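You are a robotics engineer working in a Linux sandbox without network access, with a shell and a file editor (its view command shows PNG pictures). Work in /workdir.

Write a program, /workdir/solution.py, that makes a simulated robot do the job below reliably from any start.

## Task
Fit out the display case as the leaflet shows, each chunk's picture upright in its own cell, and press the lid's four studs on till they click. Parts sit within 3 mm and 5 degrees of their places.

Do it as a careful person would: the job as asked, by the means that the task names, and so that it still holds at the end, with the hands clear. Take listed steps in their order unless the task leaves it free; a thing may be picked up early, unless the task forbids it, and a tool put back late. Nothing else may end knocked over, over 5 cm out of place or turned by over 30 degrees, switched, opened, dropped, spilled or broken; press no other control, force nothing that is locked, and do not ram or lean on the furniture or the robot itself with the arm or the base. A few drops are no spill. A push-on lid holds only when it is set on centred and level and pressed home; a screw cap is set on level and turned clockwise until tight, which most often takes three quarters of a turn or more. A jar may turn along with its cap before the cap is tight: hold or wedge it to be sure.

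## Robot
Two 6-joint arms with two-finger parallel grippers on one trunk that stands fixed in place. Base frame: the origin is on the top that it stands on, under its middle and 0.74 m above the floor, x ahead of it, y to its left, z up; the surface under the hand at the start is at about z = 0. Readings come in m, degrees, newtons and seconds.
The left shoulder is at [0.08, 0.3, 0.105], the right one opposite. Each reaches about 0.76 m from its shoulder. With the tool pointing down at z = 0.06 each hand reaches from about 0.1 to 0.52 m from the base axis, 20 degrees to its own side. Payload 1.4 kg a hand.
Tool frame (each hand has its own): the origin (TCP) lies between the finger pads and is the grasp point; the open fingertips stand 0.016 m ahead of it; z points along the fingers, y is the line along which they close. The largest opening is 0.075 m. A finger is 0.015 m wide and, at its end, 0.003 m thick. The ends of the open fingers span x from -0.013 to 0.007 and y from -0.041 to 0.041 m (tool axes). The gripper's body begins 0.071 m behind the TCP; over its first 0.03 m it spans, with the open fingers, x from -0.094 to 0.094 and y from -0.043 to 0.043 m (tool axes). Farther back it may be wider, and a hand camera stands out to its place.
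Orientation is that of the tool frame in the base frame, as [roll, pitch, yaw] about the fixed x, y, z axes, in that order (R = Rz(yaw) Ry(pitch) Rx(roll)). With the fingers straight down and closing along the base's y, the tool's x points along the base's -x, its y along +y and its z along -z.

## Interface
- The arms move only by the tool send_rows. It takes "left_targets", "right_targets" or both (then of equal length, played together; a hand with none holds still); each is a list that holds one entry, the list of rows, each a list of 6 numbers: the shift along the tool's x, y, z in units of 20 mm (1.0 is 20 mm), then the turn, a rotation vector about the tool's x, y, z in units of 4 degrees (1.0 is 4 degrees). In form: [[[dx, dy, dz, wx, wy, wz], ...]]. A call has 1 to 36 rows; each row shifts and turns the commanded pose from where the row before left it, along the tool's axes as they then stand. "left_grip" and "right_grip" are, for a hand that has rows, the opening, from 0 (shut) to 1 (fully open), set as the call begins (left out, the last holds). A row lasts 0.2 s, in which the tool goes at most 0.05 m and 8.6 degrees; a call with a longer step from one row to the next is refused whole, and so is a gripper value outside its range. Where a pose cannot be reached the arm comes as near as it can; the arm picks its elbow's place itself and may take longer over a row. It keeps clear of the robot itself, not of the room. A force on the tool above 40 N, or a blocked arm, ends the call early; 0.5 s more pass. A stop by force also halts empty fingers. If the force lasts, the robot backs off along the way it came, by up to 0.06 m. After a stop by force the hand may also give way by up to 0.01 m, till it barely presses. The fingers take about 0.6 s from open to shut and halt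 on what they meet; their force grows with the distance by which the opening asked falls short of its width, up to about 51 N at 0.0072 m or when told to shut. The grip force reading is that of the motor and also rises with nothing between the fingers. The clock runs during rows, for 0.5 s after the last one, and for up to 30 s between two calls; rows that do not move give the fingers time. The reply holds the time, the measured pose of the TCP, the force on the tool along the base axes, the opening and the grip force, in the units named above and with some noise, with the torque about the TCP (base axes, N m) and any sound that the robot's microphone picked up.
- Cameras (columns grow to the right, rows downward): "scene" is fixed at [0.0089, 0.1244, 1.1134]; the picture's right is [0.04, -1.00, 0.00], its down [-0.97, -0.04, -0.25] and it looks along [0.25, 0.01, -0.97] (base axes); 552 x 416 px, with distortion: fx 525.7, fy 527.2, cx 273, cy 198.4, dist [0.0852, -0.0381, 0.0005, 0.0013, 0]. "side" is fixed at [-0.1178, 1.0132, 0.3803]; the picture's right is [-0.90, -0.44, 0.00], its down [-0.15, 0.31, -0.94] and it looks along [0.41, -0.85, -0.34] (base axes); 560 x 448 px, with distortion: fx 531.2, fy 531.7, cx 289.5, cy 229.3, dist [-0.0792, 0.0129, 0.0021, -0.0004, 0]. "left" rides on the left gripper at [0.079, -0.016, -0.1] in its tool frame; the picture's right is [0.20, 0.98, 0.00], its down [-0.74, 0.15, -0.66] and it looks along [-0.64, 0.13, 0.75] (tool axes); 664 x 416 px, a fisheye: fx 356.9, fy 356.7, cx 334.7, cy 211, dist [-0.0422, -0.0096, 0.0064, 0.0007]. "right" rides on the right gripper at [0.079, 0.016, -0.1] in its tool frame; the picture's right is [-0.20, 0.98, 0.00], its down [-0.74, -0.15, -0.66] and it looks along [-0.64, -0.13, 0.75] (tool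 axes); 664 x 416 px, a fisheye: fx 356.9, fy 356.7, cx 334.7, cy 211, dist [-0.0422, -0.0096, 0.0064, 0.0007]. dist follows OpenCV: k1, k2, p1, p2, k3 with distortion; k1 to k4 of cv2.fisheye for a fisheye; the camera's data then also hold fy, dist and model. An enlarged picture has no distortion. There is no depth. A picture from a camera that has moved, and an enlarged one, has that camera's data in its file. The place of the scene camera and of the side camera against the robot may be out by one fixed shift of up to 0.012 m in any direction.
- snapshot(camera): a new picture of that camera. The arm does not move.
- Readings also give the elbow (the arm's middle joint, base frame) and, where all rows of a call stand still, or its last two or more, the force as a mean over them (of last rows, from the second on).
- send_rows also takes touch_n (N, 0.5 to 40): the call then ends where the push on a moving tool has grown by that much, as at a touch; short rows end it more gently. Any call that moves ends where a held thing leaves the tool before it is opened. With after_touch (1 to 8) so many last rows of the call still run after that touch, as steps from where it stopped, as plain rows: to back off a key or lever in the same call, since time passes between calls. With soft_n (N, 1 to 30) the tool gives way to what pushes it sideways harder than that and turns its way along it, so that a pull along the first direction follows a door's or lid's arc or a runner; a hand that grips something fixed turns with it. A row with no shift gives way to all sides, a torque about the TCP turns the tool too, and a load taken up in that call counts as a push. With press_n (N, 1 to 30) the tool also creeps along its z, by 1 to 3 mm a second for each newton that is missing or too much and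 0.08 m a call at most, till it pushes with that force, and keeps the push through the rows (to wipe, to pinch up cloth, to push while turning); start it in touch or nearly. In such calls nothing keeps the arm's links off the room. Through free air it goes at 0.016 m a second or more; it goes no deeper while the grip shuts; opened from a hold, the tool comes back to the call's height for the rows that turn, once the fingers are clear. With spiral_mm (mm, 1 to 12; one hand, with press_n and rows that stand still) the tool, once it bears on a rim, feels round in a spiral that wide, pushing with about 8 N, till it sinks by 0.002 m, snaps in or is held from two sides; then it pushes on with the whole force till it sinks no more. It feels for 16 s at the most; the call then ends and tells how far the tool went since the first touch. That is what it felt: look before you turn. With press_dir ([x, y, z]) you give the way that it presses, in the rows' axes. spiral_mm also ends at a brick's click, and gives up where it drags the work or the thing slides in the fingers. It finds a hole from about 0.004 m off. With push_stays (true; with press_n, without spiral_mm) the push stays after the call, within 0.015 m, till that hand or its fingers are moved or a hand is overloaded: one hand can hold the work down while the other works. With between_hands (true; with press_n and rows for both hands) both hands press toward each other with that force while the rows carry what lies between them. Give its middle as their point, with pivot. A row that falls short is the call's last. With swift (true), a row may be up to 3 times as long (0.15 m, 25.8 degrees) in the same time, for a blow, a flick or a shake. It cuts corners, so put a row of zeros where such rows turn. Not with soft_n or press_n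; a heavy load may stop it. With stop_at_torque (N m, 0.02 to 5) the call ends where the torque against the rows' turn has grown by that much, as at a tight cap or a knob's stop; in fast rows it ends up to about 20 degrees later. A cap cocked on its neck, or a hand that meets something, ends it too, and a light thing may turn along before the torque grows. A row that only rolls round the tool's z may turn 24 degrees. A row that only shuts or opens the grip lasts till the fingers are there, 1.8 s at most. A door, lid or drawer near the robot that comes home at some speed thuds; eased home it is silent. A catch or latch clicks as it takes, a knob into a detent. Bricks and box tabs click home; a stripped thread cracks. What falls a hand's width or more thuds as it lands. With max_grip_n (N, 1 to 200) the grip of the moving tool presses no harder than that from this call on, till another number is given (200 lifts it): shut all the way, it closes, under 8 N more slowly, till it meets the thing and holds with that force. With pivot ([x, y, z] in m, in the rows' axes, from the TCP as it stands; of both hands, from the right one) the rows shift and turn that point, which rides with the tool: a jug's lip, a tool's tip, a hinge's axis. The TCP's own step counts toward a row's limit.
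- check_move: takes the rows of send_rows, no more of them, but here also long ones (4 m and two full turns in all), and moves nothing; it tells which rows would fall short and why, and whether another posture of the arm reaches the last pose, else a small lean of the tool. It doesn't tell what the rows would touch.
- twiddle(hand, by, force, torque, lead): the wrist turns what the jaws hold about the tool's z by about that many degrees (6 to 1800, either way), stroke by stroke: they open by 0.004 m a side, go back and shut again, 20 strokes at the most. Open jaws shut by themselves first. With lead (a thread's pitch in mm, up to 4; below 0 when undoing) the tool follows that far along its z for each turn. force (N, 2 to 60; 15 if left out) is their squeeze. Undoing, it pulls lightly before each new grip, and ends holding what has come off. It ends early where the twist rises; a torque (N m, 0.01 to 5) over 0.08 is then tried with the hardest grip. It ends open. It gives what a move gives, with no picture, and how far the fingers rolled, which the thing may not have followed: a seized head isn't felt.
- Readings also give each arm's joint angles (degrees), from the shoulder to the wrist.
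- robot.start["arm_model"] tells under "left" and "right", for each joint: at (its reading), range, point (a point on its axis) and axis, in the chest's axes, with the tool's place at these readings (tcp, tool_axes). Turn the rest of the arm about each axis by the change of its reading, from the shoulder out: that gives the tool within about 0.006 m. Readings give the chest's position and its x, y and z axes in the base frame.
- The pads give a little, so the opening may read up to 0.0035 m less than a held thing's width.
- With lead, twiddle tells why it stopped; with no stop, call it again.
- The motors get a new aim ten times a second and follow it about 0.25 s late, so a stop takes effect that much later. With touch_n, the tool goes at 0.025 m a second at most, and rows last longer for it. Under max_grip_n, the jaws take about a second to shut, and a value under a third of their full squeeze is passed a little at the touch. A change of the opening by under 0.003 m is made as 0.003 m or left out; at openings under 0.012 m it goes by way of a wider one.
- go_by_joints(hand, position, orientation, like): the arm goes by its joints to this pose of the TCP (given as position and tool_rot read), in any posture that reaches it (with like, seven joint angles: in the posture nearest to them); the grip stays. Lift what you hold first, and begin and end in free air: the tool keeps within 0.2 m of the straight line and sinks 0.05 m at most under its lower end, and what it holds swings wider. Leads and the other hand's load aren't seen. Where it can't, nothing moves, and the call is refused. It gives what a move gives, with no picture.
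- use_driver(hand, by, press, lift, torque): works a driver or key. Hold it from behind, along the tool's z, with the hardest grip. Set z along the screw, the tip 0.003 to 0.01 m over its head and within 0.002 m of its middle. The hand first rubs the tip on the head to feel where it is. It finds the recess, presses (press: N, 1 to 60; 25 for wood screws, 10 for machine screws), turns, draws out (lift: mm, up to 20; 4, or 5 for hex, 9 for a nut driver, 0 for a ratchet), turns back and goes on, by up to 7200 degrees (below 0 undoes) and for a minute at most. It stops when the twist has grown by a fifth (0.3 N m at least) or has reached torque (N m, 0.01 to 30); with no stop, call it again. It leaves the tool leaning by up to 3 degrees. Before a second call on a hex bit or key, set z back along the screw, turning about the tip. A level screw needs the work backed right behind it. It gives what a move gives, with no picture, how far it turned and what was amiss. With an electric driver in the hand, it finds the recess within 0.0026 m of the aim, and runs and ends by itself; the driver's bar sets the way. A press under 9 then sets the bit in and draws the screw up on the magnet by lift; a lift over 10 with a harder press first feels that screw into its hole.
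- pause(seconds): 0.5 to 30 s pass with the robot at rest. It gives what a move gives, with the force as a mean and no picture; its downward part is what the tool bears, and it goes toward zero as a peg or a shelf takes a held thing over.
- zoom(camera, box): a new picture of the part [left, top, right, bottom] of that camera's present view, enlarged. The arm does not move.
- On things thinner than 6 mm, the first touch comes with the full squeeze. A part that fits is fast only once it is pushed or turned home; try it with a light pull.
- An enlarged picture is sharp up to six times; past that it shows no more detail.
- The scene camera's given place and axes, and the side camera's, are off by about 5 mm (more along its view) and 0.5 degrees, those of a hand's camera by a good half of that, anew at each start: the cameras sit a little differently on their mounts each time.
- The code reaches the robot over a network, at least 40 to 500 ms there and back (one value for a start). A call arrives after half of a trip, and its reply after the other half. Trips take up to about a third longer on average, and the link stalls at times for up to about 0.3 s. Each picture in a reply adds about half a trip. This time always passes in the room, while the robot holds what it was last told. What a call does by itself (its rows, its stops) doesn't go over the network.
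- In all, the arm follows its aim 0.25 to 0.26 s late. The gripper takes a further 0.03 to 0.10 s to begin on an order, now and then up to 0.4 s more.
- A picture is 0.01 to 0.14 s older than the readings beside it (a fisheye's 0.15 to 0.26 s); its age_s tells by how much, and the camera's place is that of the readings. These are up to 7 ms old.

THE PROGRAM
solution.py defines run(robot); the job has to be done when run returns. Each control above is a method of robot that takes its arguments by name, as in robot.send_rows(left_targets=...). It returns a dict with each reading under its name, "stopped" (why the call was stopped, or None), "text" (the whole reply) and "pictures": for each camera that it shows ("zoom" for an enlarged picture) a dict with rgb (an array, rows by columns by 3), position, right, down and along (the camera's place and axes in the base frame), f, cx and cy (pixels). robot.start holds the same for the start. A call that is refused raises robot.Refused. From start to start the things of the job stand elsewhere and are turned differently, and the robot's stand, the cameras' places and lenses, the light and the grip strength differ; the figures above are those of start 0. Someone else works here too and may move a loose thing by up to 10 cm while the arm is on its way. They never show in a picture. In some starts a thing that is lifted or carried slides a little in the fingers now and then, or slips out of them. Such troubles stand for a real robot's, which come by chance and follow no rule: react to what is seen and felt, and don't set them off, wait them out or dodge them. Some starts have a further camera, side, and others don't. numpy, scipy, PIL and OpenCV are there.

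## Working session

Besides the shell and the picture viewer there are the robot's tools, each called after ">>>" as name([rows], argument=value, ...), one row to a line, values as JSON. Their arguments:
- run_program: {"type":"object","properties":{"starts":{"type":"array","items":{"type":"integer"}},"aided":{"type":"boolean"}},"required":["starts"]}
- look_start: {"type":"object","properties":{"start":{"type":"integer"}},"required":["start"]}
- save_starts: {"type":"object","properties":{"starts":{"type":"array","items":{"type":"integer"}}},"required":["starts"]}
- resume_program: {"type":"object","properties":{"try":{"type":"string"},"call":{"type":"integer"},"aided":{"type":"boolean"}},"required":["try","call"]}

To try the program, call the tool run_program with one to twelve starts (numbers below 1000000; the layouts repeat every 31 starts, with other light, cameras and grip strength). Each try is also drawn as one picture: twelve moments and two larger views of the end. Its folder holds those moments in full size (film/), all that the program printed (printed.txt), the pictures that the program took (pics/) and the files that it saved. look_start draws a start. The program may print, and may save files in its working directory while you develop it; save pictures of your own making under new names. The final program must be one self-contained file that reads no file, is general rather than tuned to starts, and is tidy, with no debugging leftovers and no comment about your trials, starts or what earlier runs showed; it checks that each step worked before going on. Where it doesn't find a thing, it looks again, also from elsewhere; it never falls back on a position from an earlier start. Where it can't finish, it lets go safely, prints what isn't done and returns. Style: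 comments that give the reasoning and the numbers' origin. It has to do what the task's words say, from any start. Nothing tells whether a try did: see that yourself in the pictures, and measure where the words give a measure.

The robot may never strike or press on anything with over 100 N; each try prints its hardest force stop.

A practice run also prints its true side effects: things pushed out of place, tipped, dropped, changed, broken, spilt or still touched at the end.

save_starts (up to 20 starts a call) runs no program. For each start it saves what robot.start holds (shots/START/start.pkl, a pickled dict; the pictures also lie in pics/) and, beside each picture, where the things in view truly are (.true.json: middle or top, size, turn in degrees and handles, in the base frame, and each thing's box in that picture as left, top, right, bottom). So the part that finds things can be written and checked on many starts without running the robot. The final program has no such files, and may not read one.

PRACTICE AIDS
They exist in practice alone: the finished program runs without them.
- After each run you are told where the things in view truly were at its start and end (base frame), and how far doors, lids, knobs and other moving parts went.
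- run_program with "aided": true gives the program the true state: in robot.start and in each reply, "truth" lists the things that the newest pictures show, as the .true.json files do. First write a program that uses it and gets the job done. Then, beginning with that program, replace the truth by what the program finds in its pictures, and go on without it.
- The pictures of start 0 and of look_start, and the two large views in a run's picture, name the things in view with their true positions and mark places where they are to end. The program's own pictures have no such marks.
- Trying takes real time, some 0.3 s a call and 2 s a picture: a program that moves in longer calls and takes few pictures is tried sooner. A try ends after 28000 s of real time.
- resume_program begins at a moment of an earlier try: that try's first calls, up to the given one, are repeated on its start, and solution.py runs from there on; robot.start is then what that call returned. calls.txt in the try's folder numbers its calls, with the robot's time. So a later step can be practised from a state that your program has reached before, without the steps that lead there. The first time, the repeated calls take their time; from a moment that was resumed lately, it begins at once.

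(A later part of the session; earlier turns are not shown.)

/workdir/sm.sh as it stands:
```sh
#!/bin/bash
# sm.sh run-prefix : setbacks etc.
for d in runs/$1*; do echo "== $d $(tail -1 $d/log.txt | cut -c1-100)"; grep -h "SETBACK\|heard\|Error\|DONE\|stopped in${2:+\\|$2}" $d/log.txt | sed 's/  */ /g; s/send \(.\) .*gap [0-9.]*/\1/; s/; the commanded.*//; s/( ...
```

>>> run_program(starts=[73,76,77,78,79,80,81,82,83,84,85,86], aided=true)

```text
start 73: the program ran to its end; ended at 1206 s after 616 calls; force stops 0; side effects: none; picture: runs/037_start73/film.png
truly, at the start (base frame, m): display case middle [0.231, 0.161, 0.024], turned -94.0 degrees; long divider middle [0.328, 0.48, 0.019], turned -73.0 degrees; short divider middle [0.237, 0.451, 0.019], turned -73.0 degrees; short divider middle [0.267, 0.461, 0.019], turned -73.0 degrees; short divider middle [0.298, 0.47, 0.019], turned -73.0 degrees; red painted chunk middle [0.321, -0.113, 0.01], turned 106.0 degrees; yellow painted chunk middle [0.283, -0.21, 0.01], turned -178.0 degrees; blue painted chunk middle [0.418, -0.315, 0.01], turned 100.0 degrees; pink painted chunk middle [0.368, 0.205, 0.01], turned 147.0 degrees; green painted chunk middle [0.382, -0.025, 0.01], turned 170.0 degrees; black painted chunk middle [0.224, -0.25, 0.01], turned -29.0 degrees; orange painted chunk middle [0.218, -0.148, 0.01], turned -3.0 degrees; purple painted chunk middle [0.293, -0.42, 0.01], turned -152.0 degrees; clear lid middle [0.538, -0.172, 0.012], turned 168.0 degrees; press stud middle [0.404, 0.326, 0.008], turned 115.0 degrees; press stud middle [0.528, 0.539, 0.008], turned 84.0 degrees
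truly, at the end (base frame, m): display case middle [0.231, 0.16, 0.024], turned -94.0 degrees; long divider middle [0.23, 0.16, 0.022], turned -94.0 degrees; short divider middle [0.225, 0.093, 0.022], turned -4.0 degrees; short divider middle [0.235, 0.228, 0.022], turned -4.0 degrees; short divider middle [0.23, 0.16, 0.022], turned -4.0 degrees; red painted chunk middle [0.269, 0.26, 0.018], turned -94.0 degrees; yellow painted chunk middle [0.264, 0.192, 0.018], turned -94.0 degrees; blue painted chunk middle [0.258, 0.125, 0.018], turned -95.0 degrees; pink painted chunk middle [0.253, 0.056, 0.018], turned -95.0 degrees; green painted chunk middle [0.208, 0.264, 0.018], turned -95.0 degrees; black painted chunk middle [0.203, 0.197, 0.018], turned -95.0 degrees; orange painted chunk middle [0.197, 0.128, 0.018], turned -94.0 degrees; purple painted chunk middle [0.193, 0.061, 0.018], turned -95.0 degrees; clear lid middle [0.231, 0.161, 0.048], turned -94.0 degrees; press stud middle [0.306, 0.294, 0.048], turned 95.0 degrees; press stud middle [0.284, 0.016, 0.048], turned -11.0 degrees
The display case is fitted out and its studs have clicked.

start 76: the program ran to its end; ended at 165 s after 64 calls; force stops 0; side effects: none; picture: runs/037_start76/film.png
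truly, at the start (base frame, m): display case middle [0.272, 0.114, 0.024], turned -171.0 degrees; long divider middle [0.344, 0.558, 0.019], turned -100.0 degrees; short divider middle [0.249, 0.575, 0.019], turned -100.0 degrees; short divider middle [0.281, 0.569, 0.019], turned -100.0 degrees; short divider middle [0.312, 0.564, 0.019], turned -100.0 degrees; red painted chunk middle [0.116, -0.187, 0.01], turned 157.0 degrees; yellow painted chunk middle [0.325, -0.289, 0.01], turned -47.0 degrees; blue painted chunk middle [0.288, -0.071, 0.01], turned 102.0 degrees; pink painted chunk middle [0.182, -0.135, 0.01], turned 158.0 degrees; green painted chunk middle [0.153, -0.283, 0.01], turned -39.0 degrees; black painted chunk middle [0.277, -0.126, 0.01], turned -93.0 degrees; orange painted chunk middle [0.204, -0.044, 0.01], turned 148.0 degrees; purple painted chunk middle [0.259, 0.29, 0.01], turned -89.0 degrees; clear lid middle [0.546, -0.145, 0.012], turned 155.0 degrees; press stud middle [0.325, 0.315, 0.008], turned -9.0 degrees; press stud middle [0.425, 0.266, 0.008], turned -1.0 degrees
truly, at the end (base frame, m): display case middle [0.272, 0.114, 0.024], turned -171.0 degrees; long divider middle [0.344, 0.558, 0.019], turned -100.0 degrees; short divider middle [0.249, 0.575, 0.019], turned -100.0 degrees; short divider middle [0.281, 0.569, 0.019], turned -100.0 degrees; short divider middle [0.312, 0.564, 0.019], turned -100.0 degrees; red painted chunk middle [0.116, -0.187, 0.01], turned 157.0 degrees; yellow painted chunk middle [0.325, -0.289, 0.01], turned -47.0 degrees; blue painted chunk middle [0.288, -0.071, 0.01], turned 102.0 degrees; pink painted chunk middle [0.182, -0.135, 0.01], turned 158.0 degrees; green painted chunk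 middle [0.153, -0.283, 0.01], turned -39.0 degrees; black painted chunk middle [0.277, -0.126, 0.01], turned -93.0 degrees; orange painted chunk middle [0.204, -0.044, 0.01], turned 148.0 degrees; purple painted chunk middle [0.259, 0.29, 0.01], turned -89.0 degrees; clear lid middle [0.546, -0.145, 0.012], turned 155.0 degrees; press stud middle [0.325, 0.315, 0.008], turned -9.0 degrees; press stud middle [0.425, 0.266, 0.008], turned -1.0 degrees
Giving up: no hand can reach the long divider.
Not fitted: long divider, short divider 1, short divider 2, short divider 3, red chunk, yellow chunk, blue chunk, pink chunk, green chunk, black chunk, orange chunk, purple chunk, lid, stud 1, stud 2, stud 3, stud 4

start 77: the program ran to its end; ended at 1165 s after 563 calls; force stops 0; side effects: none; picture: runs/037_start77/film.png
truly, at the start (base frame, m): display case middle [0.34, 0.2, 0.024], turned -90.0 degrees; long divider middle [0.45, 0.526, 0.019], turned -101.0 degrees; short divider middle [0.356, 0.545, 0.019], turned -101.0 degrees; short divider middle [0.387, 0.539, 0.019], turned -101.0 degrees; short divider middle [0.419, 0.533, 0.019], turned -101.0 degrees; red painted chunk middle [0.315, -0.134, 0.01], turned 93.0 degrees; yellow painted chunk middle [0.334, -0.36, 0.01], turned -108.0 degrees; blue painted chunk middle [0.12, 0.083, 0.01], turned -125.0 degrees; pink painted chunk middle [0.459, 0.124, 0.01], turned 147.0 degrees; green painted chunk middle [0.274, -0.287, 0.01], turned 130.0 degrees; black painted chunk middle [0.099, 0.159, 0.01], turned -60.0 degrees; orange painted chunk middle [0.308, -0.016, 0.01], turned -162.0 degrees; purple painted chunk middle [0.464, 0.222, 0.01], turned 122.0 degrees; clear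 lid middle [0.529, -0.13, 0.012], turned -29.0 degrees; press stud middle [0.248, 0.653, 0.008], turned 52.0 degrees; press stud middle [0.456, 0.325, 0.008], turned 77.0 degrees
truly, at the end (base frame, m): display case middle [0.341, 0.199, 0.024], turned -90.0 degrees; long divider middle [0.341, 0.199, 0.022], turned 90.0 degrees; short divider middle [0.341, 0.131, 0.022], turned -180.0 degrees; short divider middle [0.34, 0.267, 0.022], turned 180.0 degrees; short divider middle [0.34, 0.199, 0.022], turned 180.0 degrees; red painted chunk middle [0.371, 0.3, 0.018], turned -91.0 degrees; yellow painted chunk middle [0.37, 0.233, 0.018], turned -90.0 degrees; blue painted chunk middle [0.372, 0.165, 0.018], turned -90.0 degrees; pink painted chunk middle [0.372, 0.098, 0.018], turned -90.0 degrees; green painted chunk middle [0.309, 0.302, 0.018], turned -91.0 degrees; black painted chunk middle [0.309, 0.235, 0.018], turned -91.0 degrees; orange painted chunk middle [0.31, 0.166, 0.018], turned -91.0 degrees; purple painted chunk middle [0.309, 0.098, 0.018], turned -90.0 degrees; clear lid middle [0.341, 0.2, 0.048], turned 90.0 degrees; press stud middle [0.276, 0.339, 0.048], turned 7.0 degrees; press stud middle [0.405, 0.06, 0.048], turned -178.0 degrees
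The display case is fitted out and its studs have clicked.

start 78: the program ran to its end; ended at 1318 s after 627 calls; force stops 0; side effects: none; picture: runs/037_start78/film.png
truly, at the start (base frame, m): display case middle [0.266, -0.027, 0.024], turned -179.0 degrees; long divider middle [0.376, 0.216, 0.019], turned -91.0 degrees; short divider middle [0.28, 0.217, 0.019], turned -91.0 degrees; short divider middle [0.312, 0.216, 0.019], turned -91.0 degrees; short divider middle [0.344, 0.216, 0.019], turned -91.0 degrees; red painted chunk middle [0.38, -0.613, 0.01], turned -104.0 degrees; yellow painted chunk middle [0.288, -0.147, 0.01], turned 125.0 degrees; blue painted chunk middle [0.17, -0.274, 0.01], turned 176.0 degrees; pink painted chunk middle [0.166, -0.185, 0.01], turned 72.0 degrees; green painted chunk middle [0.368, -0.265, 0.01], turned -38.0 degrees; black painted chunk middle [0.296, -0.262, 0.01], turned 158.0 degrees; orange painted chunk middle [0.355, -0.48, 0.01], turned 33.0 degrees; purple painted chunk middle [0.465, -0.177, 0.01], turned -52.0 degrees; clear lid middle [0.572, -0.546, 0.012], turned 70.0 degrees; press stud middle [0.222, 0.323, 0.008], turned -2.0 degrees; press stud middle [0.429, 0.207, 0.008], turned 154.0 degrees
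truly, at the end (base frame, m): display case middle [0.267, -0.025, 0.024], turned -179.0 degrees; long divider middle [0.267, -0.025, 0.022], turned -179.0 degrees; short divider middle [0.199, -0.026, 0.022], turned 91.0 degrees; short divider middle [0.335, -0.024, 0.022], turned 91.0 degrees; short divider middle [0.267, -0.025, 0.022], turned 91.0 degrees; red painted chunk middle [0.368, -0.057, 0.018], turned -179.0 degrees; yellow painted chunk middle [0.301, -0.056, 0.018], turned -180.0 degrees; blue painted chunk middle [0.233, -0.056, 0.018], turned -179.0 degrees; pink painted chunk middle [0.165, -0.057, 0.018], turned -179.0 degrees; green painted chunk middle [0.368, 0.008, 0.018], turned -180.0 degrees; black painted chunk middle [0.3, 0.007, 0.018], turned -179.0 degrees; orange painted chunk middle [0.233, 0.005, 0.018], turned -179.0 degrees; purple painted chunk middle [0.166, 0.003, 0.018], turned -179.0 degrees; clear lid middle [0.268, -0.025, 0.048], turned -179.0 degrees; press stud middle [0.127, 0.038, 0.048], turned -163.0 degrees; press stud middle [0.129, -0.092, 0.048], turned 97.0 degrees
The display case is fitted out and its studs have clicked.

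start 79: the program ran to its end; ended at 1210 s after 638 calls; force stops 0; side effects: none; picture: runs/037_start79/film.png
truly, at the start (base frame, m): display case middle [0.303, -0.155, 0.024], turned 91.0 degrees; long divider middle [0.318, 0.217, 0.019], turned -97.0 degrees; short divider middle [0.223, 0.228, 0.019], turned -97.0 degrees; short divider middle [0.255, 0.224, 0.019], turned -97.0 degrees; short divider middle [0.286, 0.221, 0.019], turned -97.0 degrees; red painted chunk middle [0.463, -0.284, 0.01], turned 102.0 degrees; yellow painted chunk middle [0.192, -0.359, 0.01], turned -16.0 degrees; blue painted chunk middle [0.129, -0.422, 0.01], turned 82.0 degrees; pink painted chunk middle [0.465, -0.138, 0.01], turned -113.0 degrees; green painted chunk middle [0.327, -0.501, 0.01], turned 129.0 degrees; black painted chunk middle [0.422, -0.529, 0.01], turned -104.0 degrees; orange painted chunk middle [0.393, -0.592, 0.01], turned -33.0 degrees; purple painted chunk middle [0.147, -0.222, 0.01], turned -172.0 degrees; clear lid middle [0.535, -0.403, 0.012], turned 2.0 degrees; press stud middle [0.453, -0.083, 0.008], turned -52.0 degrees; press stud middle [0.56, 0.331, 0.008], turned -92.0 degrees
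truly, at the end (base frame, m): display case middle [0.304, -0.155, 0.024], turned 91.0 degrees; long divider middle [0.304, -0.155, 0.022], turned -89.0 degrees; short divider middle [0.303, -0.087, 0.022], turned 1.0 degrees; short divider middle [0.304, -0.223, 0.022], turned -179.0 degrees; short divider middle [0.304, -0.155, 0.022], turned -179.0 degrees; red painted chunk middle [0.274, -0.257, 0.018], turned 90.0 degrees; yellow painted chunk middle [0.274, -0.189, 0.018], turned 91.0 degrees; blue painted chunk middle [0.272, -0.121, 0.018], turned 91.0 degrees; pink painted chunk middle [0.271, -0.054, 0.018], turned 91.0 degrees; green painted chunk middle [0.336, -0.257, 0.018], turned 90.0 degrees; black painted chunk middle [0.334, -0.189, 0.018], turned 90.0 degrees; orange painted chunk middle [0.334, -0.12, 0.018], turned 91.0 degrees; purple painted chunk middle [0.333, -0.053, 0.018], turned 90.0 degrees; clear lid middle [0.303, -0.155, 0.048], turned 91.0 degrees; press stud middle [0.367, -0.015, 0.048], turned -37.0 degrees; press stud middle [0.37, -0.293, 0.048], turned -62.0 degrees
The display case is fitted out and its studs have clicked.

start 80: the program ran to its end; ended at 1245 s after 561 calls; force stops 0; side effects: none; picture: runs/037_start80/film.png
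truly, at the start (base frame, m): display case middle [0.336, 0.169, 0.024], turned 91.0 degrees; long divider middle [0.483, 0.53, 0.019], turned -98.0 degrees; short divider middle [0.388, 0.544, 0.019], turned -98.0 degrees; short divider middle [0.42, 0.539, 0.019], turned -98.0 degrees; short divider middle [0.451, 0.535, 0.019], turned -98.0 degrees; red painted chunk middle [0.341, -0.033, 0.01], turned 11.0 degrees; yellow painted chunk middle [0.091, 0.099, 0.01], turned -111.0 degrees; blue painted chunk middle [0.183, -0.132, 0.01], turned 156.0 degrees; pink painted chunk middle [0.472, 0.3, 0.01], turned -165.0 degrees; green painted chunk middle [0.158, -0.268, 0.01], turned 157.0 degrees; black painted chunk middle [0.173, 0.081, 0.01], turned 136.0 degrees; orange painted chunk middle [0.127, -0.06, 0.01], turned -119.0 degrees; purple painted chunk middle [0.18, 0.209, 0.01], turned 114.0 degrees; clear lid middle [0.565, -0.148, 0.012], turned -15.0 degrees; press stud middle [0.354, 0.442, 0.008], turned 70.0 degrees; press stud middle [0.32, 0.521, 0.008], turned 106.0 degrees
truly, at the end (base frame, m): display case middle [0.335, 0.168, 0.024], turned 91.0 degrees; long divider middle [0.335, 0.168, 0.022], turned 91.0 degrees; short divider middle [0.334, 0.236, 0.022], turned -179.0 degrees; short divider middle [0.336, 0.1, 0.022], turned -179.0 degrees; short divider middle [0.335, 0.168, 0.022], turned -179.0 degrees; red painted chunk middle [0.307, 0.066, 0.018], turned 91.0 degrees; yellow painted chunk middle [0.304, 0.134, 0.018], turned 91.0 degrees; blue painted chunk middle [0.303, 0.202, 0.018], turned 91.0 degrees; pink painted chunk middle [0.302, 0.269, 0.018], turned 91.0 degrees; green painted chunk middle [0.368, 0.068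, 0.018], turned 91.0 degrees; black painted chunk middle [0.366, 0.136, 0.018], turned 92.0 degrees; orange painted chunk middle [0.365, 0.203, 0.018], turned 91.0 degrees; purple painted chunk middle [0.363, 0.27, 0.018], turned 91.0 degrees; clear lid middle [0.336, 0.169, 0.048], turned 91.0 degrees; press stud middle [0.268, 0.306, 0.048], turned -153.0 degrees; press stud middle [0.273, 0.028, 0.048], turned 18.0 degrees
The display case is fitted out and its studs have clicked.

start 81: the program ran to its end; ended at 1365 s after 673 calls; force stops 0; side effects: none; picture: runs/037_start81/film.png
truly, at the start (base frame, m): display case middle [0.287, 0.152, 0.024], turned -171.0 degrees; long divider middle [0.399, 0.464, 0.019], turned -84.0 degrees; short divider middle [0.303, 0.453, 0.019], turned -84.0 degrees; short divider middle [0.335, 0.457, 0.019], turned -84.0 degrees; short divider middle [0.367, 0.46, 0.019], turned -84.0 degrees; red painted chunk middle [0.249, -0.258, 0.01], turned -32.0 degrees; yellow painted chunk middle [0.387, -0.187, 0.01], turned -72.0 degrees; blue painted chunk middle [0.132, -0.238, 0.01], turned 20.0 degrees; pink painted chunk middle [0.323, -0.242, 0.01], turned 67.0 degrees; green painted chunk middle [0.265, -0.034, 0.01], turned 143.0 degrees; black painted chunk middle [0.111, -0.078, 0.01], turned 50.0 degrees; orange painted chunk middle [0.092, -0.158, 0.01], turned -141.0 degrees; purple painted chunk middle [0.343, -0.032, 0.01], turned 16.0 degrees; clear lid middle [0.581, -0.206, 0.012], turned 72.0 degrees; press stud middle [0.454, 0.336, 0.008], turned -80.0 degrees; press stud middle [0.45, 0.376, 0.008], turned -70.0 degrees
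truly, at the end (base frame, m): display case middle [0.287, 0.153, 0.024], turned -172.0 degrees; long divider middle [0.287, 0.153, 0.022], turned 8.0 degrees; short divider middle [0.22, 0.144, 0.022], turned 98.0 degrees; short divider middle [0.354, 0.163, 0.022], turned 98.0 degrees; short divider middle [0.287, 0.153, 0.022], turned 99.0 degrees; red painted chunk middle [0.391, 0.137, 0.018], turned -172.0 degrees; yellow painted chunk middle [0.326, 0.128, 0.018], turned -172.0 degrees; blue painted chunk middle [0.257, 0.117, 0.018], turned -172.0 degrees; pink painted chunk middle [0.19, 0.107, 0.018], turned -172.0 degrees; green painted chunk middle [0.383, 0.199, 0.018], turned -172.0 degrees; black painted chunk middle [0.316, 0.188, 0.018], turned -172.0 degrees; orange painted chunk middle [0.248, 0.179, 0.018], turned -172.0 degrees; purple painted chunk middle [0.182, 0.168, 0.018], turned -172.0 degrees; clear lid middle [0.286, 0.153, 0.048], turned -172.0 degrees; press stud middle [0.415, 0.238, 0.048], turned -146.0 degrees; press stud middle [0.14, 0.197, 0.048], turned 166.0 degrees
The display case is fitted out and its studs have clicked.

start 82: the program ran to its end; ended at 964 s after 525 calls; force stops 0; side effects: none; picture: runs/037_start82/film.png
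truly, at the start (base frame, m): display case middle [0.166, 0.024, 0.024], turned 98.0 degrees; long divider middle [0.402, 0.313, 0.019], turned -99.0 degrees; short divider middle [0.308, 0.329, 0.019], turned -99.0 degrees; short divider middle [0.339, 0.323, 0.019], turned -99.0 degrees; short divider middle [0.371, 0.318, 0.019], turned -99.0 degrees; red painted chunk middle [0.162, -0.358, 0.01], turned -157.0 degrees; yellow painted chunk middle [0.239, -0.29, 0.01], turned -58.0 degrees; blue painted chunk middle [0.318, -0.154, 0.01], turned -105.0 degrees; pink painted chunk middle [0.182, -0.434, 0.01], turned -156.0 degrees; green painted chunk middle [0.406, -0.342, 0.01], turned 18.0 degrees; black painted chunk middle [0.234, -0.199, 0.01], turned -124.0 degrees; orange painted chunk middle [0.309, -0.22, 0.01], turned 63.0 degrees; purple painted chunk middle [0.355, -0.277, 0.01], turned 88.0 degrees; clear lid middle [0.58, -0.367, 0.012], turned -63.0 degrees; press stud middle [0.619, 0.312, 0.008], turned 104.0 degrees; press stud middle [0.343, 0.136, 0.008], turned 108.0 degrees
truly, at the end (base frame, m): display case middle [0.166, 0.024, 0.024], turned 98.0 degrees; long divider middle [0.166, 0.024, 0.022], turned -81.0 degrees; short divider middle [0.155, 0.091, 0.022], turned -171.0 degrees; short divider middle [0.176, -0.043, 0.022], turned -171.0 degrees; short divider middle [0.166, 0.024, 0.022], turned -171.0 degrees; red painted chunk middle [0.15, -0.082, 0.018], turned 98.0 degrees; yellow painted chunk middle [0.14, -0.013, 0.018], turned 99.0 degrees; blue painted chunk middle [0.131, 0.053, 0.018], turned 98.0 degrees; pink painted chunk middle [0.12, 0.12, 0.018], turned 99.0 degrees; green painted chunk middle [0.211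, -0.072, 0.018], turned 98.0 degrees; black painted chunk middle [0.202, -0.005, 0.018], turned 99.0 degrees; orange painted chunk middle [0.192, 0.062, 0.018], turned 99.0 degrees; purple painted chunk middle [0.183, 0.129, 0.018], turned 98.0 degrees; clear lid middle [0.165, 0.023, 0.048], turned 98.0 degrees; press stud middle [0.209, 0.171, 0.048], turned 22.0 degrees; press stud middle [0.25, -0.104, 0.048], turned 116.0 degrees
The display case is fitted out and its studs have clicked.

start 83: the program ran to its end; ended at 1084 s after 558 calls; force stops 0; side effects: none; picture: runs/037_start83/film.png
truly, at the start (base frame, m): display case middle [0.35, 0.204, 0.024], turned -92.0 degrees; long divider middle [0.393, 0.543, 0.019], turned -88.0 degrees; short divider middle [0.297, 0.539, 0.019], turned -88.0 degrees; short divider middle [0.329, 0.54, 0.019], turned -88.0 degrees; short divider middle [0.361, 0.542, 0.019], turned -88.0 degrees; red painted chunk middle [0.172, -0.129, 0.01], turned -131.0 degrees; yellow painted chunk middle [0.142, 0.211, 0.01], turned -62.0 degrees; blue painted chunk middle [0.288, -0.194, 0.01], turned -143.0 degrees; pink painted chunk middle [0.105, 0.088, 0.01], turned -15.0 degrees; green painted chunk middle [0.455, 0.019, 0.01], turned 158.0 degrees; black painted chunk middle [0.358, -0.122, 0.01], turned -55.0 degrees; orange painted chunk middle [0.293, -0.019, 0.01], turned -67.0 degrees; purple painted chunk middle [0.231, 0.253, 0.01], turned -163.0 degrees; clear lid middle [0.528, -0.184, 0.012], turned -114.0 degrees; press stud middle [0.197, 0.352, 0.008], turned -89.0 degrees; press stud middle [0.457, 0.424, 0.008], turned 108.0 degrees
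truly, at the end (base frame, m): display case middle [0.35, 0.205, 0.024], turned -93.0 degrees; long divider middle [0.35, 0.205, 0.022], turned -93.0 degrees; short divider middle [0.346, 0.138, 0.022], turned 177.0 degrees; short divider middle [0.354, 0.273, 0.022], turned 177.0 degrees; short divider middle [0.35, 0.205, 0.022], turned 177.0 degrees; red painted chunk middle [0.385, 0.306, 0.018], turned -92.0 degrees; yellow painted chunk middle [0.385, 0.239, 0.018], turned -92.0 degrees; blue painted chunk middle [0.382, 0.17, 0.018], turned -91.0 degrees; pink painted chunk middle [0.38, 0.104, 0.018], turned -90.0 degrees; green painted chunk middle [0.325, 0.307, 0.018], turned -91.0 degrees; black painted chunk middle [0.323, 0.241, 0.018], turned -92.0 degrees; orange painted chunk middle [0.321, 0.172, 0.018], turned -92.0 degrees; purple painted chunk middle [0.319, 0.105, 0.018], turned -91.0 degrees; clear lid middle [0.351, 0.206, 0.048], turned -93.0 degrees; press stud middle [0.278, 0.07, 0.048], turned 178.0 degrees; press stud middle [0.408, 0.063, 0.048], turned 58.0 degrees
The display case is fitted out and its studs have clicked.

start 84: the program ran to its end; ended at 1691 s after 697 calls; force stops 1, the hardest at 40 N; side effects: none; picture: runs/037_start84/film.png
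truly, at the start (base frame, m): display case middle [0.233, -0.118, 0.024], turned 107.0 degrees; long divider middle [0.32, 0.235, 0.019], turned -90.0 degrees; short divider middle [0.224, 0.235, 0.019], turned -90.0 degrees; short divider middle [0.256, 0.235, 0.019], turned -90.0 degrees; short divider middle [0.288, 0.235, 0.019], turned -90.0 degrees; red painted chunk middle [0.319, -0.649, 0.01], turned -67.0 degrees; yellow painted chunk middle [0.169, -0.488, 0.01], turned 144.0 degrees; blue painted chunk middle [0.187, -0.642, 0.01], turned -128.0 degrees; pink painted chunk middle [0.3, -0.463, 0.01], turned 2.0 degrees; green painted chunk middle [0.52, -0.304, 0.01], turned -99.0 degrees; black painted chunk middle [0.403, -0.263, 0.01], turned -121.0 degrees; orange painted chunk middle [0.323, -0.4, 0.01], turned 0.0 degrees; purple painted chunk middle [0.407, -0.1, 0.01], turned -45.0 degrees; clear lid middle [0.506, -0.544, 0.012], turned 122.0 degrees; press stud middle [0.087, 0.103, 0.008], turned 179.0 degrees; press stud middle [0.577, 0.275, 0.008], turned -14.0 degrees
truly, at the end (base frame, m): display case middle [0.232, -0.117, 0.024], turned 106.0 degrees; long divider middle [0.232, -0.117, 0.022], turned -74.0 degrees; short divider middle [0.213, -0.052, 0.022], turned -164.0 degrees; short divider middle [0.251, -0.182, 0.022], turned -164.0 degrees; short divider middle [0.232, -0.117, 0.022], turned 16.0 degrees; red painted chunk middle [0.231, -0.223, 0.018], turned 106.0 degrees; yellow painted chunk middle [0.211, -0.158, 0.018], turned 106.0 degrees; blue painted chunk middle [0.193, -0.093, 0.018], turned 106.0 degrees; pink painted chunk middle [0.173, -0.029, 0.018], turned 107.0 degrees; green painted chunk middle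 [0.291, -0.207, 0.018], turned 106.0 degrees; black painted chunk middle [0.27, -0.142, 0.018], turned 106.0 degrees; orange painted chunk middle [0.251, -0.076, 0.018], turned 107.0 degrees; purple painted chunk middle [0.234, -0.01, 0.018], turned 106.0 degrees; clear lid middle [0.232, -0.116, 0.048], turned 106.0 degrees; press stud middle [0.131, -0.002, 0.048], turned 104.0 degrees; press stud middle [0.209, -0.269, 0.048], turned 107.0 degrees
The display case is fitted out and its studs have clicked.

start 85: the program ran to its end; ended at 1364 s after 667 calls; force stops 0; side effects: none; picture: runs/037_start85/film.png
truly, at the start (base frame, m): display case middle [0.351, 0.188, 0.024], turned -90.0 degrees; long divider middle [0.312, 0.588, 0.019], turned -61.0 degrees; short divider middle [0.228, 0.541, 0.019], turned -61.0 degrees; short divider middle [0.256, 0.556, 0.019], turned -61.0 degrees; short divider middle [0.284, 0.572, 0.019], turned -61.0 degrees; red painted chunk middle [0.243, -0.008, 0.01], turned 18.0 degrees; yellow painted chunk middle [0.23, 0.2, 0.01], turned 135.0 degrees; blue painted chunk middle [0.241, -0.124, 0.01], turned 138.0 degrees; pink painted chunk middle [0.097, -0.01, 0.01], turned 104.0 degrees; green painted chunk middle [0.32, -0.322, 0.01], turned -32.0 degrees; black painted chunk middle [0.264, -0.289, 0.01], turned 91.0 degrees; orange painted chunk middle [0.305, -0.047, 0.01], turned -95.0 degrees; purple painted chunk middle [0.478, 0.165, 0.01], turned -127.0 degrees; clear lid middle [0.536, -0.155, 0.012], turned -68.0 degrees; press stud middle [0.158, 0.344, 0.008], turned -76.0 degrees; press stud middle [0.435, 0.372, 0.008], turned 71.0 degrees
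truly, at the end (base frame, m): display case middle [0.316, 0.136, 0.024], turned -92.0 degrees; long divider middle [0.316, 0.135, 0.022], turned -92.0 degrees; short divider middle [0.314, 0.068, 0.022], turned 178.0 degrees; short divider middle [0.318, 0.203, 0.022], turned 178.0 degrees; short divider middle [0.316, 0.135, 0.022], turned 178.0 degrees; red painted chunk middle [0.354, 0.235, 0.018], turned -94.0 degrees; yellow painted chunk middle [0.351, 0.169, 0.018], turned -93.0 degrees; blue painted chunk middle [0.346, 0.102, 0.018], turned -93.0 degrees; pink painted chunk middle [0.346, 0.033, 0.018], turned -93.0 degrees; green painted chunk middle [0.291, 0.238, 0.018], turned -93.0 degrees; black painted chunk middle [0.288, 0.172, 0.018], turned -93.0 degrees; orange painted chunk middle [0.284, 0.104, 0.018], turned -92.0 degrees; purple painted chunk middle [0.282, 0.036, 0.018], turned -92.0 degrees; clear lid middle [0.315, 0.135, 0.048], turned 88.0 degrees; press stud middle [0.246, -0.001, 0.048], turned -93.0 degrees; press stud middle [0.255, 0.277, 0.048], turned -171.0 degrees
The display case is fitted out and its studs have clicked.

start 86: the program ran to its end; ended at 1297 s after 642 calls; force stops 0; side effects: none; picture: runs/037_start86/film.png
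truly, at the start (base frame, m): display case middle [0.333, -0.023, 0.024], turned 99.0 degrees; long divider middle [0.371, 0.352, 0.019], turned -88.0 degrees; short divider middle [0.275, 0.349, 0.019], turned -88.0 degrees; short divider middle [0.307, 0.35, 0.019], turned -88.0 degrees; short divider middle [0.339, 0.351, 0.019], turned -88.0 degrees; red painted chunk middle [0.49, -0.141, 0.01], turned 46.0 degrees; yellow painted chunk middle [0.376, -0.223, 0.01], turned 151.0 degrees; blue painted chunk middle [0.318, -0.421, 0.01], turned -19.0 degrees; pink painted chunk middle [0.176, -0.061, 0.01], turned 156.0 degrees; green painted chunk middle [0.17, -0.219, 0.01], turned 119.0 degrees; black painted chunk middle [0.261, -0.528, 0.01], turned 112.0 degrees; orange painted chunk middle [0.391, -0.565, 0.01], turned -131.0 degrees; purple painted chunk middle [0.211, -0.384, 0.01], turned -154.0 degrees; clear lid middle [0.509, -0.366, 0.012], turned 84.0 degrees; press stud middle [0.084, 0.091, 0.008], turned 161.0 degrees; press stud middle [0.255, 0.228, 0.008], turned -10.0 degrees
truly, at the end (base frame, m): display case middle [0.335, -0.023, 0.024], turned 99.0 degrees; long divider middle [0.335, -0.023, 0.022], turned -82.0 degrees; short divider middle [0.325, 0.044, 0.022], turned 9.0 degrees; short divider middle [0.345, -0.09, 0.022], turned 9.0 degrees; short divider middle [0.335, -0.023, 0.022], turned 9.0 degrees; red painted chunk middle [0.319, -0.129, 0.018], turned 99.0 degrees; yellow painted chunk middle [0.308, -0.062, 0.018], turned 99.0 degrees; blue painted chunk middle [0.299, 0.005, 0.018], turned 98.0 degrees; pink painted chunk middle [0.287, 0.073, 0.018], turned 98.0 degrees; green painted chunk middle [0.379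, -0.119, 0.018], turned 99.0 degrees; black painted chunk middle [0.369, -0.05, 0.018], turned 100.0 degrees; orange painted chunk middle [0.358, 0.014, 0.018], turned 99.0 degrees; purple painted chunk middle [0.349, 0.083, 0.018], turned 99.0 degrees; clear lid middle [0.335, -0.023, 0.048], turned -81.0 degrees; press stud middle [0.291, -0.17, 0.048], turned -41.0 degrees; press stud middle [0.25, 0.105, 0.048], turned -165.0 degrees
The display case is fitted out and its studs have clicked.
```

```bash
cd /workdir && ./sm.sh 037 | grep -v "heard: click" ; grep -v "send" runs/037_start76/log.txt | cut -c1-150 | head -90
```

```text
== runs/037_start73 1494 600 DONE
 675 179 SETBACK#1 the yellow chunk was not where it had been @ install place fetch take sight_part sight
 868 288 SETBACK#2 the green chunk does not sit in its place @ install place check_seated
1009 368 SETBACK#3 the orange chunk does not sit in its place @ install place check_seated
1242 479 l heard: snap
1494 600 DONE
== runs/037_start76  300  64 DONE
 256 33 SETBACK#1 no hand can reach the long divider @ install place fetch drag_clear
 300 64 DONE
== runs/037_start77 1453 556 DONE
 286 37 SETBACK#1 the rack was not where it had been @ install place fetch take sight_part sight expect
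1207 451 l heard: snap
1453 556 DONE
== runs/037_start78 1716 610 DONE
 210 36 l stopped in row 7 (left hand): the held thing left the tool
 210 36 SETBACK#1 the left arm was held up @ install place fetch take withdraw move follow
 650 209 SETBACK#2 the right arm was held up @ install place fetch take move follow
1217 446 l heard: snap
1342 478 r heard: snap
1416 505 l stopped in row 7 (left hand): it sank and bears again, or is held from two sides
1456 521 l heard: snap
1668 591 l stopped in row 7 (left hand): it sank and bears again, or is held from two sides
1704 606 l heard: snap
1716 610 DONE
== runs/037_start79 1506 618 DONE
 681 285 SETBACK#1 the right arm was held up @ install place fetch take move follow
 904 373 SETBACK#2 the lid did not go down into its seat @ install place slot_in
1214 472 l heard: snap
1303 519 r heard: snap
1460 599 r stopped in row 7 (right hand): it sank and bears again, or is held from two sides
1494 614 r heard: snap
1506 618 DONE
== runs/037_start80 1384 551 DONE
 521 160 SETBACK#1 no room to fold the left arm @ install place bring may_go make_way park
1023 383 l heard: snap
1208 459 SETBACK#3 no hand can reach the stud 4 @ install place fetch drag_clear
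1371 547 l heard: snap
1384 551 DONE
== runs/037_start81 1828 657 DONE
1156 421 SETBACK#1 the lid did not go down into its seat @ install place slot_in
1446 524 l heard: snap
1828 657 DONE
== runs/037_start82 1249 501 DONE
 924 370 l heard: snap
1081 420 r heard: snap
1145 453 l heard: snap
1249 501 DONE
== runs/037_start83 1385 550 DONE
 622 202 SETBACK#1 the yellow chunk does not sit in its place @ install place check_seated
 909 362 r stopped in row 8 (right hand): the held thing left the tool
 909 362 SETBACK#2 the right arm was held up @ install place fetch put_down travel follow
1083 441 l heard: snap
1385 550 DONE
== runs/037_start84 1848 677 DONE
 263 70 SETBACK#1 the short divider 1 was not where it had been @ install place fetch take sight_part sight expect
 533 141 SETBACK#2 the short divider 1 did not go down into its seat @ install place slot_in
 739 216 l stopped in row 1 (left hand): the force on the tool passed its limit at 40 N 
 771 231 SETBACK#3 the short divider 3 does not sit in its place @ install place check_seated
 774 233 SETBACK#4 the short divider 3 was not where it had been @ install place fetch take sight_part sight expect
 804 247 SETBACK#7 the short divider 3 was not where it had been @ install place fetch take sight_part sight
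1029 335 SETBACK#8 the blue chunk does not sit in its place @ install place check_seated
1423 514 l heard: snap stops so far: 1, the hardest at 40 N
1527 565 r heard: snap stops so far: 1, the hardest at 40 N
1620 600 r stopped in row 7 (right hand): it sank and bears again, or is held from two sides
1632 602 r heard: snap stops so far: 1, the hardest at 40 N
1717 642 SETBACK#9 the stud 4 was not where it had been @ install place fetch take sight_part sight
1825 671 l heard: snap stops so far: 1, the hardest at 40 N
1848 677 DONE
== runs/037_start85 1775 663 DONE
 889 270 SETBACK#1 the pink chunk does not sit in its place @ install place check_seated
1264 455 SETBACK#2 the case was not where it had been @ install place slot_in see_both sight
1271 456 SETBACK#3 the right arm was held up @ install place bring travel follow
1430 525 r heard: snap
1517 566 l heard: snap
1684 623 SETBACK#4 the stud 4 was not where it had been @ install place fetch take sight_part sight
1761 659 l heard: snap
1775 663 DONE
== runs/037_start86 1614 629 DONE
1049 402 SETBACK#1 the stud 1 was not where it had been @ install place fetch take sight_part sight expect
1130 429 l stopped in row 7 (left hand): it sank and bears again, or is held from two sides
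1142 431 l heard: snap
1221 461 r heard: snap
1282 494 SETBACK#2 the stud 3 was not where it had been @ install place fetch take sight_part sight
1460 552 r heard: snap
1478 557 SETBACK#3 no hand can reach the stud 4 @ install place fetch drag_clear
1598 625 l heard: snap
1614 629 DONE
   0   0 plates 0.9369952841312419 105.88046710683034 [  6.34 -14.39   2.4   -0.5   -0.15   0.08]
  27  22   fit#1 case scene 1 share 0.80 n 701 d [-9.59  4.58 -1.48 -0.02 -0.    0.47] sd [0.65 0.45 2.22 0.25 0.26 0.15]
  28  22   fit#2 case scene 1 share 0.10 n 83 d [-3.58 13.36 -0.58 -0.03 -0.   -0.13] sd [3.68 3.39 5.13 0.26 0.28 0.49]
  31  22   fit#3 leaflet scene 1 share 0.12 n 19 d [27.67 10.7  -0.06  0.01 -0.   -0.43] sd [2.35 0.89 3.44 0.26 0.27 0.75]
  31  22   fit#4 leaflet scene 1 share 0.10 n 21 d [13.19 -0.45  0.01 -0.   -0.01  0.49] sd [1.25 3.04 4.33 0.26 0.27 0.41]
  34  22   fit#5 rack scene 1 share 0.77 n 651 d [-15.41  -7.61   0.02  -0.03   0.01  -0.04] sd [1.34 1.02 3.01 0.26 0.22 0.17]
  35  22   fit#6 rack scene 1 share 0.55 n 465 d [15.16  7.43  0.39 -0.02 -0.02 -0.01] sd [1.58 1.2  3.35 0.26 0.23 0.33]
 122  22   fit#7 red chunk scene 1 share 0.94 n 2285 d [ 0.47  0.58 -0.7  -0.06 -0.01  0.9 ] sd [0.22 0.19 0.59 0.22 0.25 0.43]
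 123  22   fit#8 yellow chunk scene 1 share 0.76 n 2285 d [ 0.16 -0.27 -0.06  0.01  0.    1.18] sd [0.1  0.28 0.8  0.24 0.22 0.59]
 123  22   fit#9 blue chunk scene 1 share 0.93 n 2285 d [-0.03  0.24 -1.08 -0.01 -0.04  5.21] sd [0.1  0.22 0.72 0.25 0.23 0.44]
 123  22   fit#10 blue chunk scene 1 share 0.09 n 2285 d [ 0.01 -0.09 -0.71 -0.01 -0.04 -0.21] sd [0.84 0.21 1.69 0.23 0.24 1.93]
 124  22   fit#11 pink chunk scene 1 share 0.90 n 2285 d [-0.18  0.11  0.36  0.01  0.    1.64] sd [0.19 0.15 0.54 0.23 0.25 0.47]
 124  22   fit#12 green chunk scene 1 share 0.76 n 2285 d [ 0.02  0.13  0.17  0.01 -0.03 -3.05] sd [0.23 0.5  1.19 0.23 0.24 0.58]
 124  22   fit#13 black chunk scene 1 share 0.86 n 2285 d [ 0.24 -0.13  0.1  -0.01  0.01  2.53] sd [0.14 0.27 0.87 0.25 0.23 0.7 ]
 125  22   fit#14 orange chunk scene 1 share 0.79 n 2285 d [ 0.03 -0.4  -0.24 -0.    0.01  4.17] sd [0.28 0.19 0.91 0.24 0.25 0.59]
 125  22   fit#15 purple chunk scene 1 share 0.91 n 2285 d [ 0.06 -0.03 -0.17 -0.01 -0.   -3.96] sd [0.2  0.2  0.59 0.25 0.24 0.54]
 133  22   fit#16 lid scene 1 share 0.53 n 190 d [ 1.35  1.55 -3.07 -0.02 -0.14  1.16] sd [0.31 0.42 2.35 0.24 0.21 0.22]
 133  22   fit#17 lid scene 1 share 0.19 n 68 d [-1.45 -3.3  -0.04  0.02 -0.01  3.63] sd [1.67 0.35 3.7  0.25 0.23 0.25]
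 133  22   fit#18 lid scene 1 share 0.20 n 73 d [-1.87 -3.8  -0.21  0.04 -0.01  4.67] sd [1.28 0.39 3.2  0.25 0.23 0.28]
 134  22   fit#19 lid scene 1 share 0.01 n 3 d [-0.37  0.18 -0.03 -0.   -0.    0.26] sd [1.36 3.68 4.48 0.24 0.26 1.71]
 134  22   fit#20 lid scene 1 share 0.01 n 4 d [ 0.05  0.14  0.03  0.   -0.   -0.09] sd [1.35 3.6  4.37 0.24 0.26 2.49]
 134  22   fit#21 lid scene 1 share 0.00 n 1 d [ 0.21 -0.05  0.   -0.   -0.    0.14] sd [2.11 3.85 4.24 0.24 0.26 1.87]
 135  22   fit#22 stud 1 scene 1 share 0.55 n 36 d [-0.17  0.05 -0.93 -0.    0.04  0.  ] sd [0.5  1.39 3.46 0.23 0.24 2.97]
 135  22   fit#23 stud 1 scene 1 share 0.79 n 52 d [-0.55  0.63 -2.35 -0.04  0.1   0.05] sd [0.49 1.71 3.6  0.23 0.24 2.97]
 136  22   fit#24 stud 2 scene 1 share 0.55 n 36 d [-0.16  0.06 -0.95 -0.    0.04  0.  ] sd [0.5  1.39 3.45 0.23 0.24 2.97]
 136  22   fit#25 stud 2 scene 1 share 0.39 n 26 d [-1.92  1.97  0.07  0.   -0.01  0.03] sd [0.58 0.84 3.2  0.23 0.24 2.98]
 137  22   fit#26 stud 2 scene 1 share 0.55 n 36 d [-1.56  2.58  0.44  0.01 -0.01  0.1 ] sd [0.76 0.95 3.13 0.23 0.24 2.97]
 137  22   fit#27 stud 2 scene 1 share 0.51 n 33 d [ 0.72 -1.38 -0.2  -0.    0.02 -0.05] sd [0.26 1.3  3.61 0.23 0.24 2.97]
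 137  22   fit#28 stud 2 scene 1 share 0.00 n 0 d [ 0.  0. -0.  0.  0.  0.] sd [2.4  4.76 4.71 0.23 0.25 3.  ]
 137  22   fit#29 stud 2 scene 1 share 0.44 n 29 d [ 2.49 -2.01 -0.18  0.01  0.01 -0.08] sd [0.32 1.1  3.45 0.23 0.24 2.97]
 138  22   fit#30 stud 3 scene 1 share 0.55 n 36 d [-0.18  0.04 -0.94 -0.    0.04  0.  ] sd [0.5  1.39 3.45 0.23 0.24 2.97]
 138  22   fit#31 stud 3 scene 1 share 0.39 n 26 d [-1.95  1.96  0.07  0.   -0.01  0.03] sd [0.58 0.84 3.2  0.23 0.24 2.98]
 138  22   fit#32 stud 3 scene 1 share 0.51 n 33 d [ 0.69 -1.4  -0.19 -0.    0.02 -0.04] sd [0.26 1.3  3.61 0.23 0.24 2.97]
 138  22   fit#33 stud 3 scene 1 share 0.00 n 0 d [ 0. -0.  0.  0.  0.  0.] sd [2.4  4.76 4.71 0.23 0.24 3.  ]
 139  22   fit#34 stud 3 scene 1 share 0.44 n 29 d [ 2.47 -2.02 -0.18  0.01  0.01 -0.08] sd [0.32 1.1  3.44 0.23 0.24 2.97]
 139  22   fit#35 stud 3 scene 1 share 0.51 n 33 d [ 1.68 -0.18 -0.17 -0.    0.01 -0.06] sd [0.25 1.2  3.57 0.23 0.24 2.97]
 140  22   fit#36 stud 4 scene 1 share 0.39 n 26 d [-1.94  1.97  0.07  0.   -0.01  0.03] sd [0.58 0.84 3.19 0.23 0.24 2.98]
 140  22   fit#37 stud 4 scene 1 share 0.51 n 33 d [ 0.71 -1.39 -0.19 -0.    0.02 -0.05] sd [0.26 1.3  3.6  0.23 0.24 2.97]
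 140  22   fit#38 stud 4 scene 1 share 0.00 n 0 d [ 0. -0.  0.  0.  0.  0.] sd [2.4  4.76 4.71 0.23 0.24 3.  ]
 140  22   fit#39 stud 4 scene 1 share 0.44 n 29 d [ 2.48 -2.01 -0.18  0.01  0.01 -0.08] sd [0.32 1.1  3.44 0.23 0.24 2.97]
 141  22   fit#40 stud 4 scene 1 share 0.51 n 33 d [ 1.69 -0.15 -0.19  0.    0.01 -0.05] sd [0.25 1.2  3.57 0.23 0.24 2.97]
 141  22   fit#41 stud 4 scene 1 share 0.08 n 5 d [-0.81  0.92  0.06 -0.   -0.01  0.05] sd [0.52 2.29 4.04 0.23 0.24 2.99]
 157  24   fit#42 leaflet right 1 share 0.38 n 37 d [-0.44 -2.1   6.15  0.83 -0.21 -1.46] sd [17.71  6.93 16.58  1.65  2.04  1.81]
 157  24   fit#43 leaflet right 1 share 0.00 n 0 d [0. 0. 0. 0. 0. 0.] sd [19.89 39.02 13.69  2.31  2.1   3.  ]
 242  27   fit#44 leaflet left 1 share 0.18 n 8 d [12.52 -5.66  0.93 -0.24  0.06  4.14] sd [ 3.16  4.78 13.69  2.21  2.11  0.8 ]
 242  27   fit#45 leaflet left 1 share 0.04 n 5 d [-0.74 -3.56 -1.65  0.48 -0.02 -3.32] sd [ 3.09  2.17 11.27  2.25  2.1   1.17]
 242  27   fit#46 leaflet left 1 share 0.16 n 12 d [ 30.65 -13.68   4.13  -0.91  -0.07   2.15] sd [ 6.22  7.27 12.74  1.92  1.84  1.06]
 242  27   fit#47 leaflet left 1 share 0.04 n 4 d [-0.57 -0.13 -0.34 -0.2   0.02  0.82] sd [ 3.88 18.32 11.13  2.36  2.    0.86]
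 242  27   fit#48 leaflet left 1 share 0.77 n 29 d [59.99  2.96 10.12  1.6  -0.66 -0.69] sd [ 5.11  2.67 11.59  2.13  1.95  1.03]
 242  27   fit#49 leaflet left 1 share 0.08 n 5 d [-26.17 -13.66  -0.27   0.25  -1.3    1.3 ] sd [ 8.6  36.52 14.44  2.1   1.26  2.  ]
 250  30   fit#50 case right 1 share 0.97 n 340 d [-23.87  13.38  18.04   3.49  -0.49   4.76] sd [1.2  1.62 1.43 0.29 0.31 0.3 ]
 250  30 nameplate right -1.0 0.014231563
 256  33   fit#51 long divider left 1 share 0.41 n 69 d [ 2.2  -9.46  4.36  1.42  0.03  3.76] sd [2.65 0.88 8.26 1.73 3.59 0.14]
 256  33 SETBACK#1 no hand can reach the long divider @ install place fetch drag_clear
 259  35   fit#52 long divider left 1 share 0.41 n 70 d [ 1.15 -9.31  6.21  1.67  0.07  3.68] sd [1.75 0.82 5.26 1.64 3.39 0.14]
 259  35 SETBACK#2 no hand can reach the long divider @ install place fetch drag_clear
 262  37   fit#53 long divider left 1 share 0.40 n 68 d [ 0.13 -9.61  6.51  1.62  0.12  3.6 ] sd [1.61 0.9  4.94 1.81 3.39 0.13]
 262  37 SETBACK#3 no hand can reach the long divider @ install place fetch drag_clear
 264  39   fit#54 long divider left 1 share 0.41 n 69 d [ 0.21 -9.63  6.59  1.58  0.11  3.6 ] sd [1.75 0.78 5.32 1.55 3.39 0.13]
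 264  39 SETBACK#4 no hand can reach the long divider @ install place fetch drag_clear
 267  41   fit#55 long divider left 1 share 0.41 n 69 d [-0.21 -9.61  5.76  1.67 -0.14  3.72] sd [1.54 0.78 5.12 1.54 3.35 0.14]
 267  41 SETBACK#5 no hand can reach the long divider @ install place fetch drag_clear
 269  43   fit#56 long divider left 1 share 0.41 n 69 d [ 1.44 -8.6   3.42  1.64 -0.62  3.5 ] sd [1.58 0.78 4.71 1.56 3.32 0.13]
 269  43 SETBACK#6 no hand can reach the long divider @ install place fetch drag_clear
 272  45   fit#57 long divider left 1 share 0.41 n 69 d [-0.54 -8.5   5.06  1.75 -0.31  3.56] sd [1.45 0.76 4.46 1.53 3.25 0.12]
 272  45 SETBACK#7 no hand can reach the long divider @ install place fetch drag_clear
 275  47   fit#58 long divider left 1 share 0.42 n 72 d [ 0.24 -9.65  2.58  0.15 -0.88  3.5 ] sd [1.41 0.69 4.31 1.41 3.22 0.12]
 275  47 SETBACK#8 no hand can reach the long divider @ install place fetch drag_clear
 277  49   fit#59 long divider left 1 share 0.41 n 69 d [ 1.01 -9.21  3.98  1.55 -0.47  3.6 ] sd [1.32 0.81 4.13 1.62 3.26 0.14]
 277  49 SETBACK#9 no hand can reach the long divider @ install place fetch drag_clear
 280  51   fit#60 long divider left 1 share 0.40 n 68 d [ 2.46 -9.06  4.36  1.57 -0.32  3.59] sd [1.43 0.86 4.36 1.72 3.14 0.14]
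 280  51 SETBACK#10 no hand can reach the long divider @ install place fetch drag_clear
 282  53   fit#61 long divider left 1 share 0.41 n 71 d [ 1.28 -9.35  0.74  0.21 -1.19  3.54] sd [1.31 0.72 3.92 1.45 3.2  0.12]
 282  53 SETBACK#11 no hand can reach the long divider @ install place fetch drag_clear
 286  55   fit#62 long divider left 1 share 0.41 n 71 d [ 1.19 -9.51  0.59  0.16 -1.31  3.54] sd [1.34 0.71 4.14 1.45 3.25 0.12]
 286  55 SETBACK#12 no hand can reach the long divider @ install place fetch drag_clear
 288  57   fit#63 long divider left 1 share 0.40 n 68 d [ 1.67 -9.22  6.39  1.76 -0.04  3.67] sd [1.71 0.85 5.41 1.7  3.33 0.13]
 288  57 SETBACK#13 no hand can reach the long divider @ install place fetch drag_clear
 291  59   fit#64 long divider left 1 share 0.42 n 70 d [ 2.26 -8.96  4.87  1.67 -0.22  3.63] sd [1.94 0.86 5.95 1.7  3.29 0.14]
 291  59 SETBACK#14 no hand can reach the long divider @ install place fetch drag_clear
 294  61   fit#65 long divider left 1 share 0.42 n 71 d [-1.24 -8.91  5.69  1.63 -0.27  3.47] sd [1.75 0.76 6.22 1.49 3.4  0.14]
 294  61 SETBACK#15 no hand can reach the long divider @ install place fetch drag_clear
 296  63   fit#66 long divider left 1 share 0.40 n 67 d [ 3.72 -9.45  5.89  1.96  0.04  3.66] sd [1.35 1.29 4.1  2.6  3.32 0.14]
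 296  63 SETBACK#16 no hand can reach the long divider @ install place fetch drag_clear
 300  64 DONE
```

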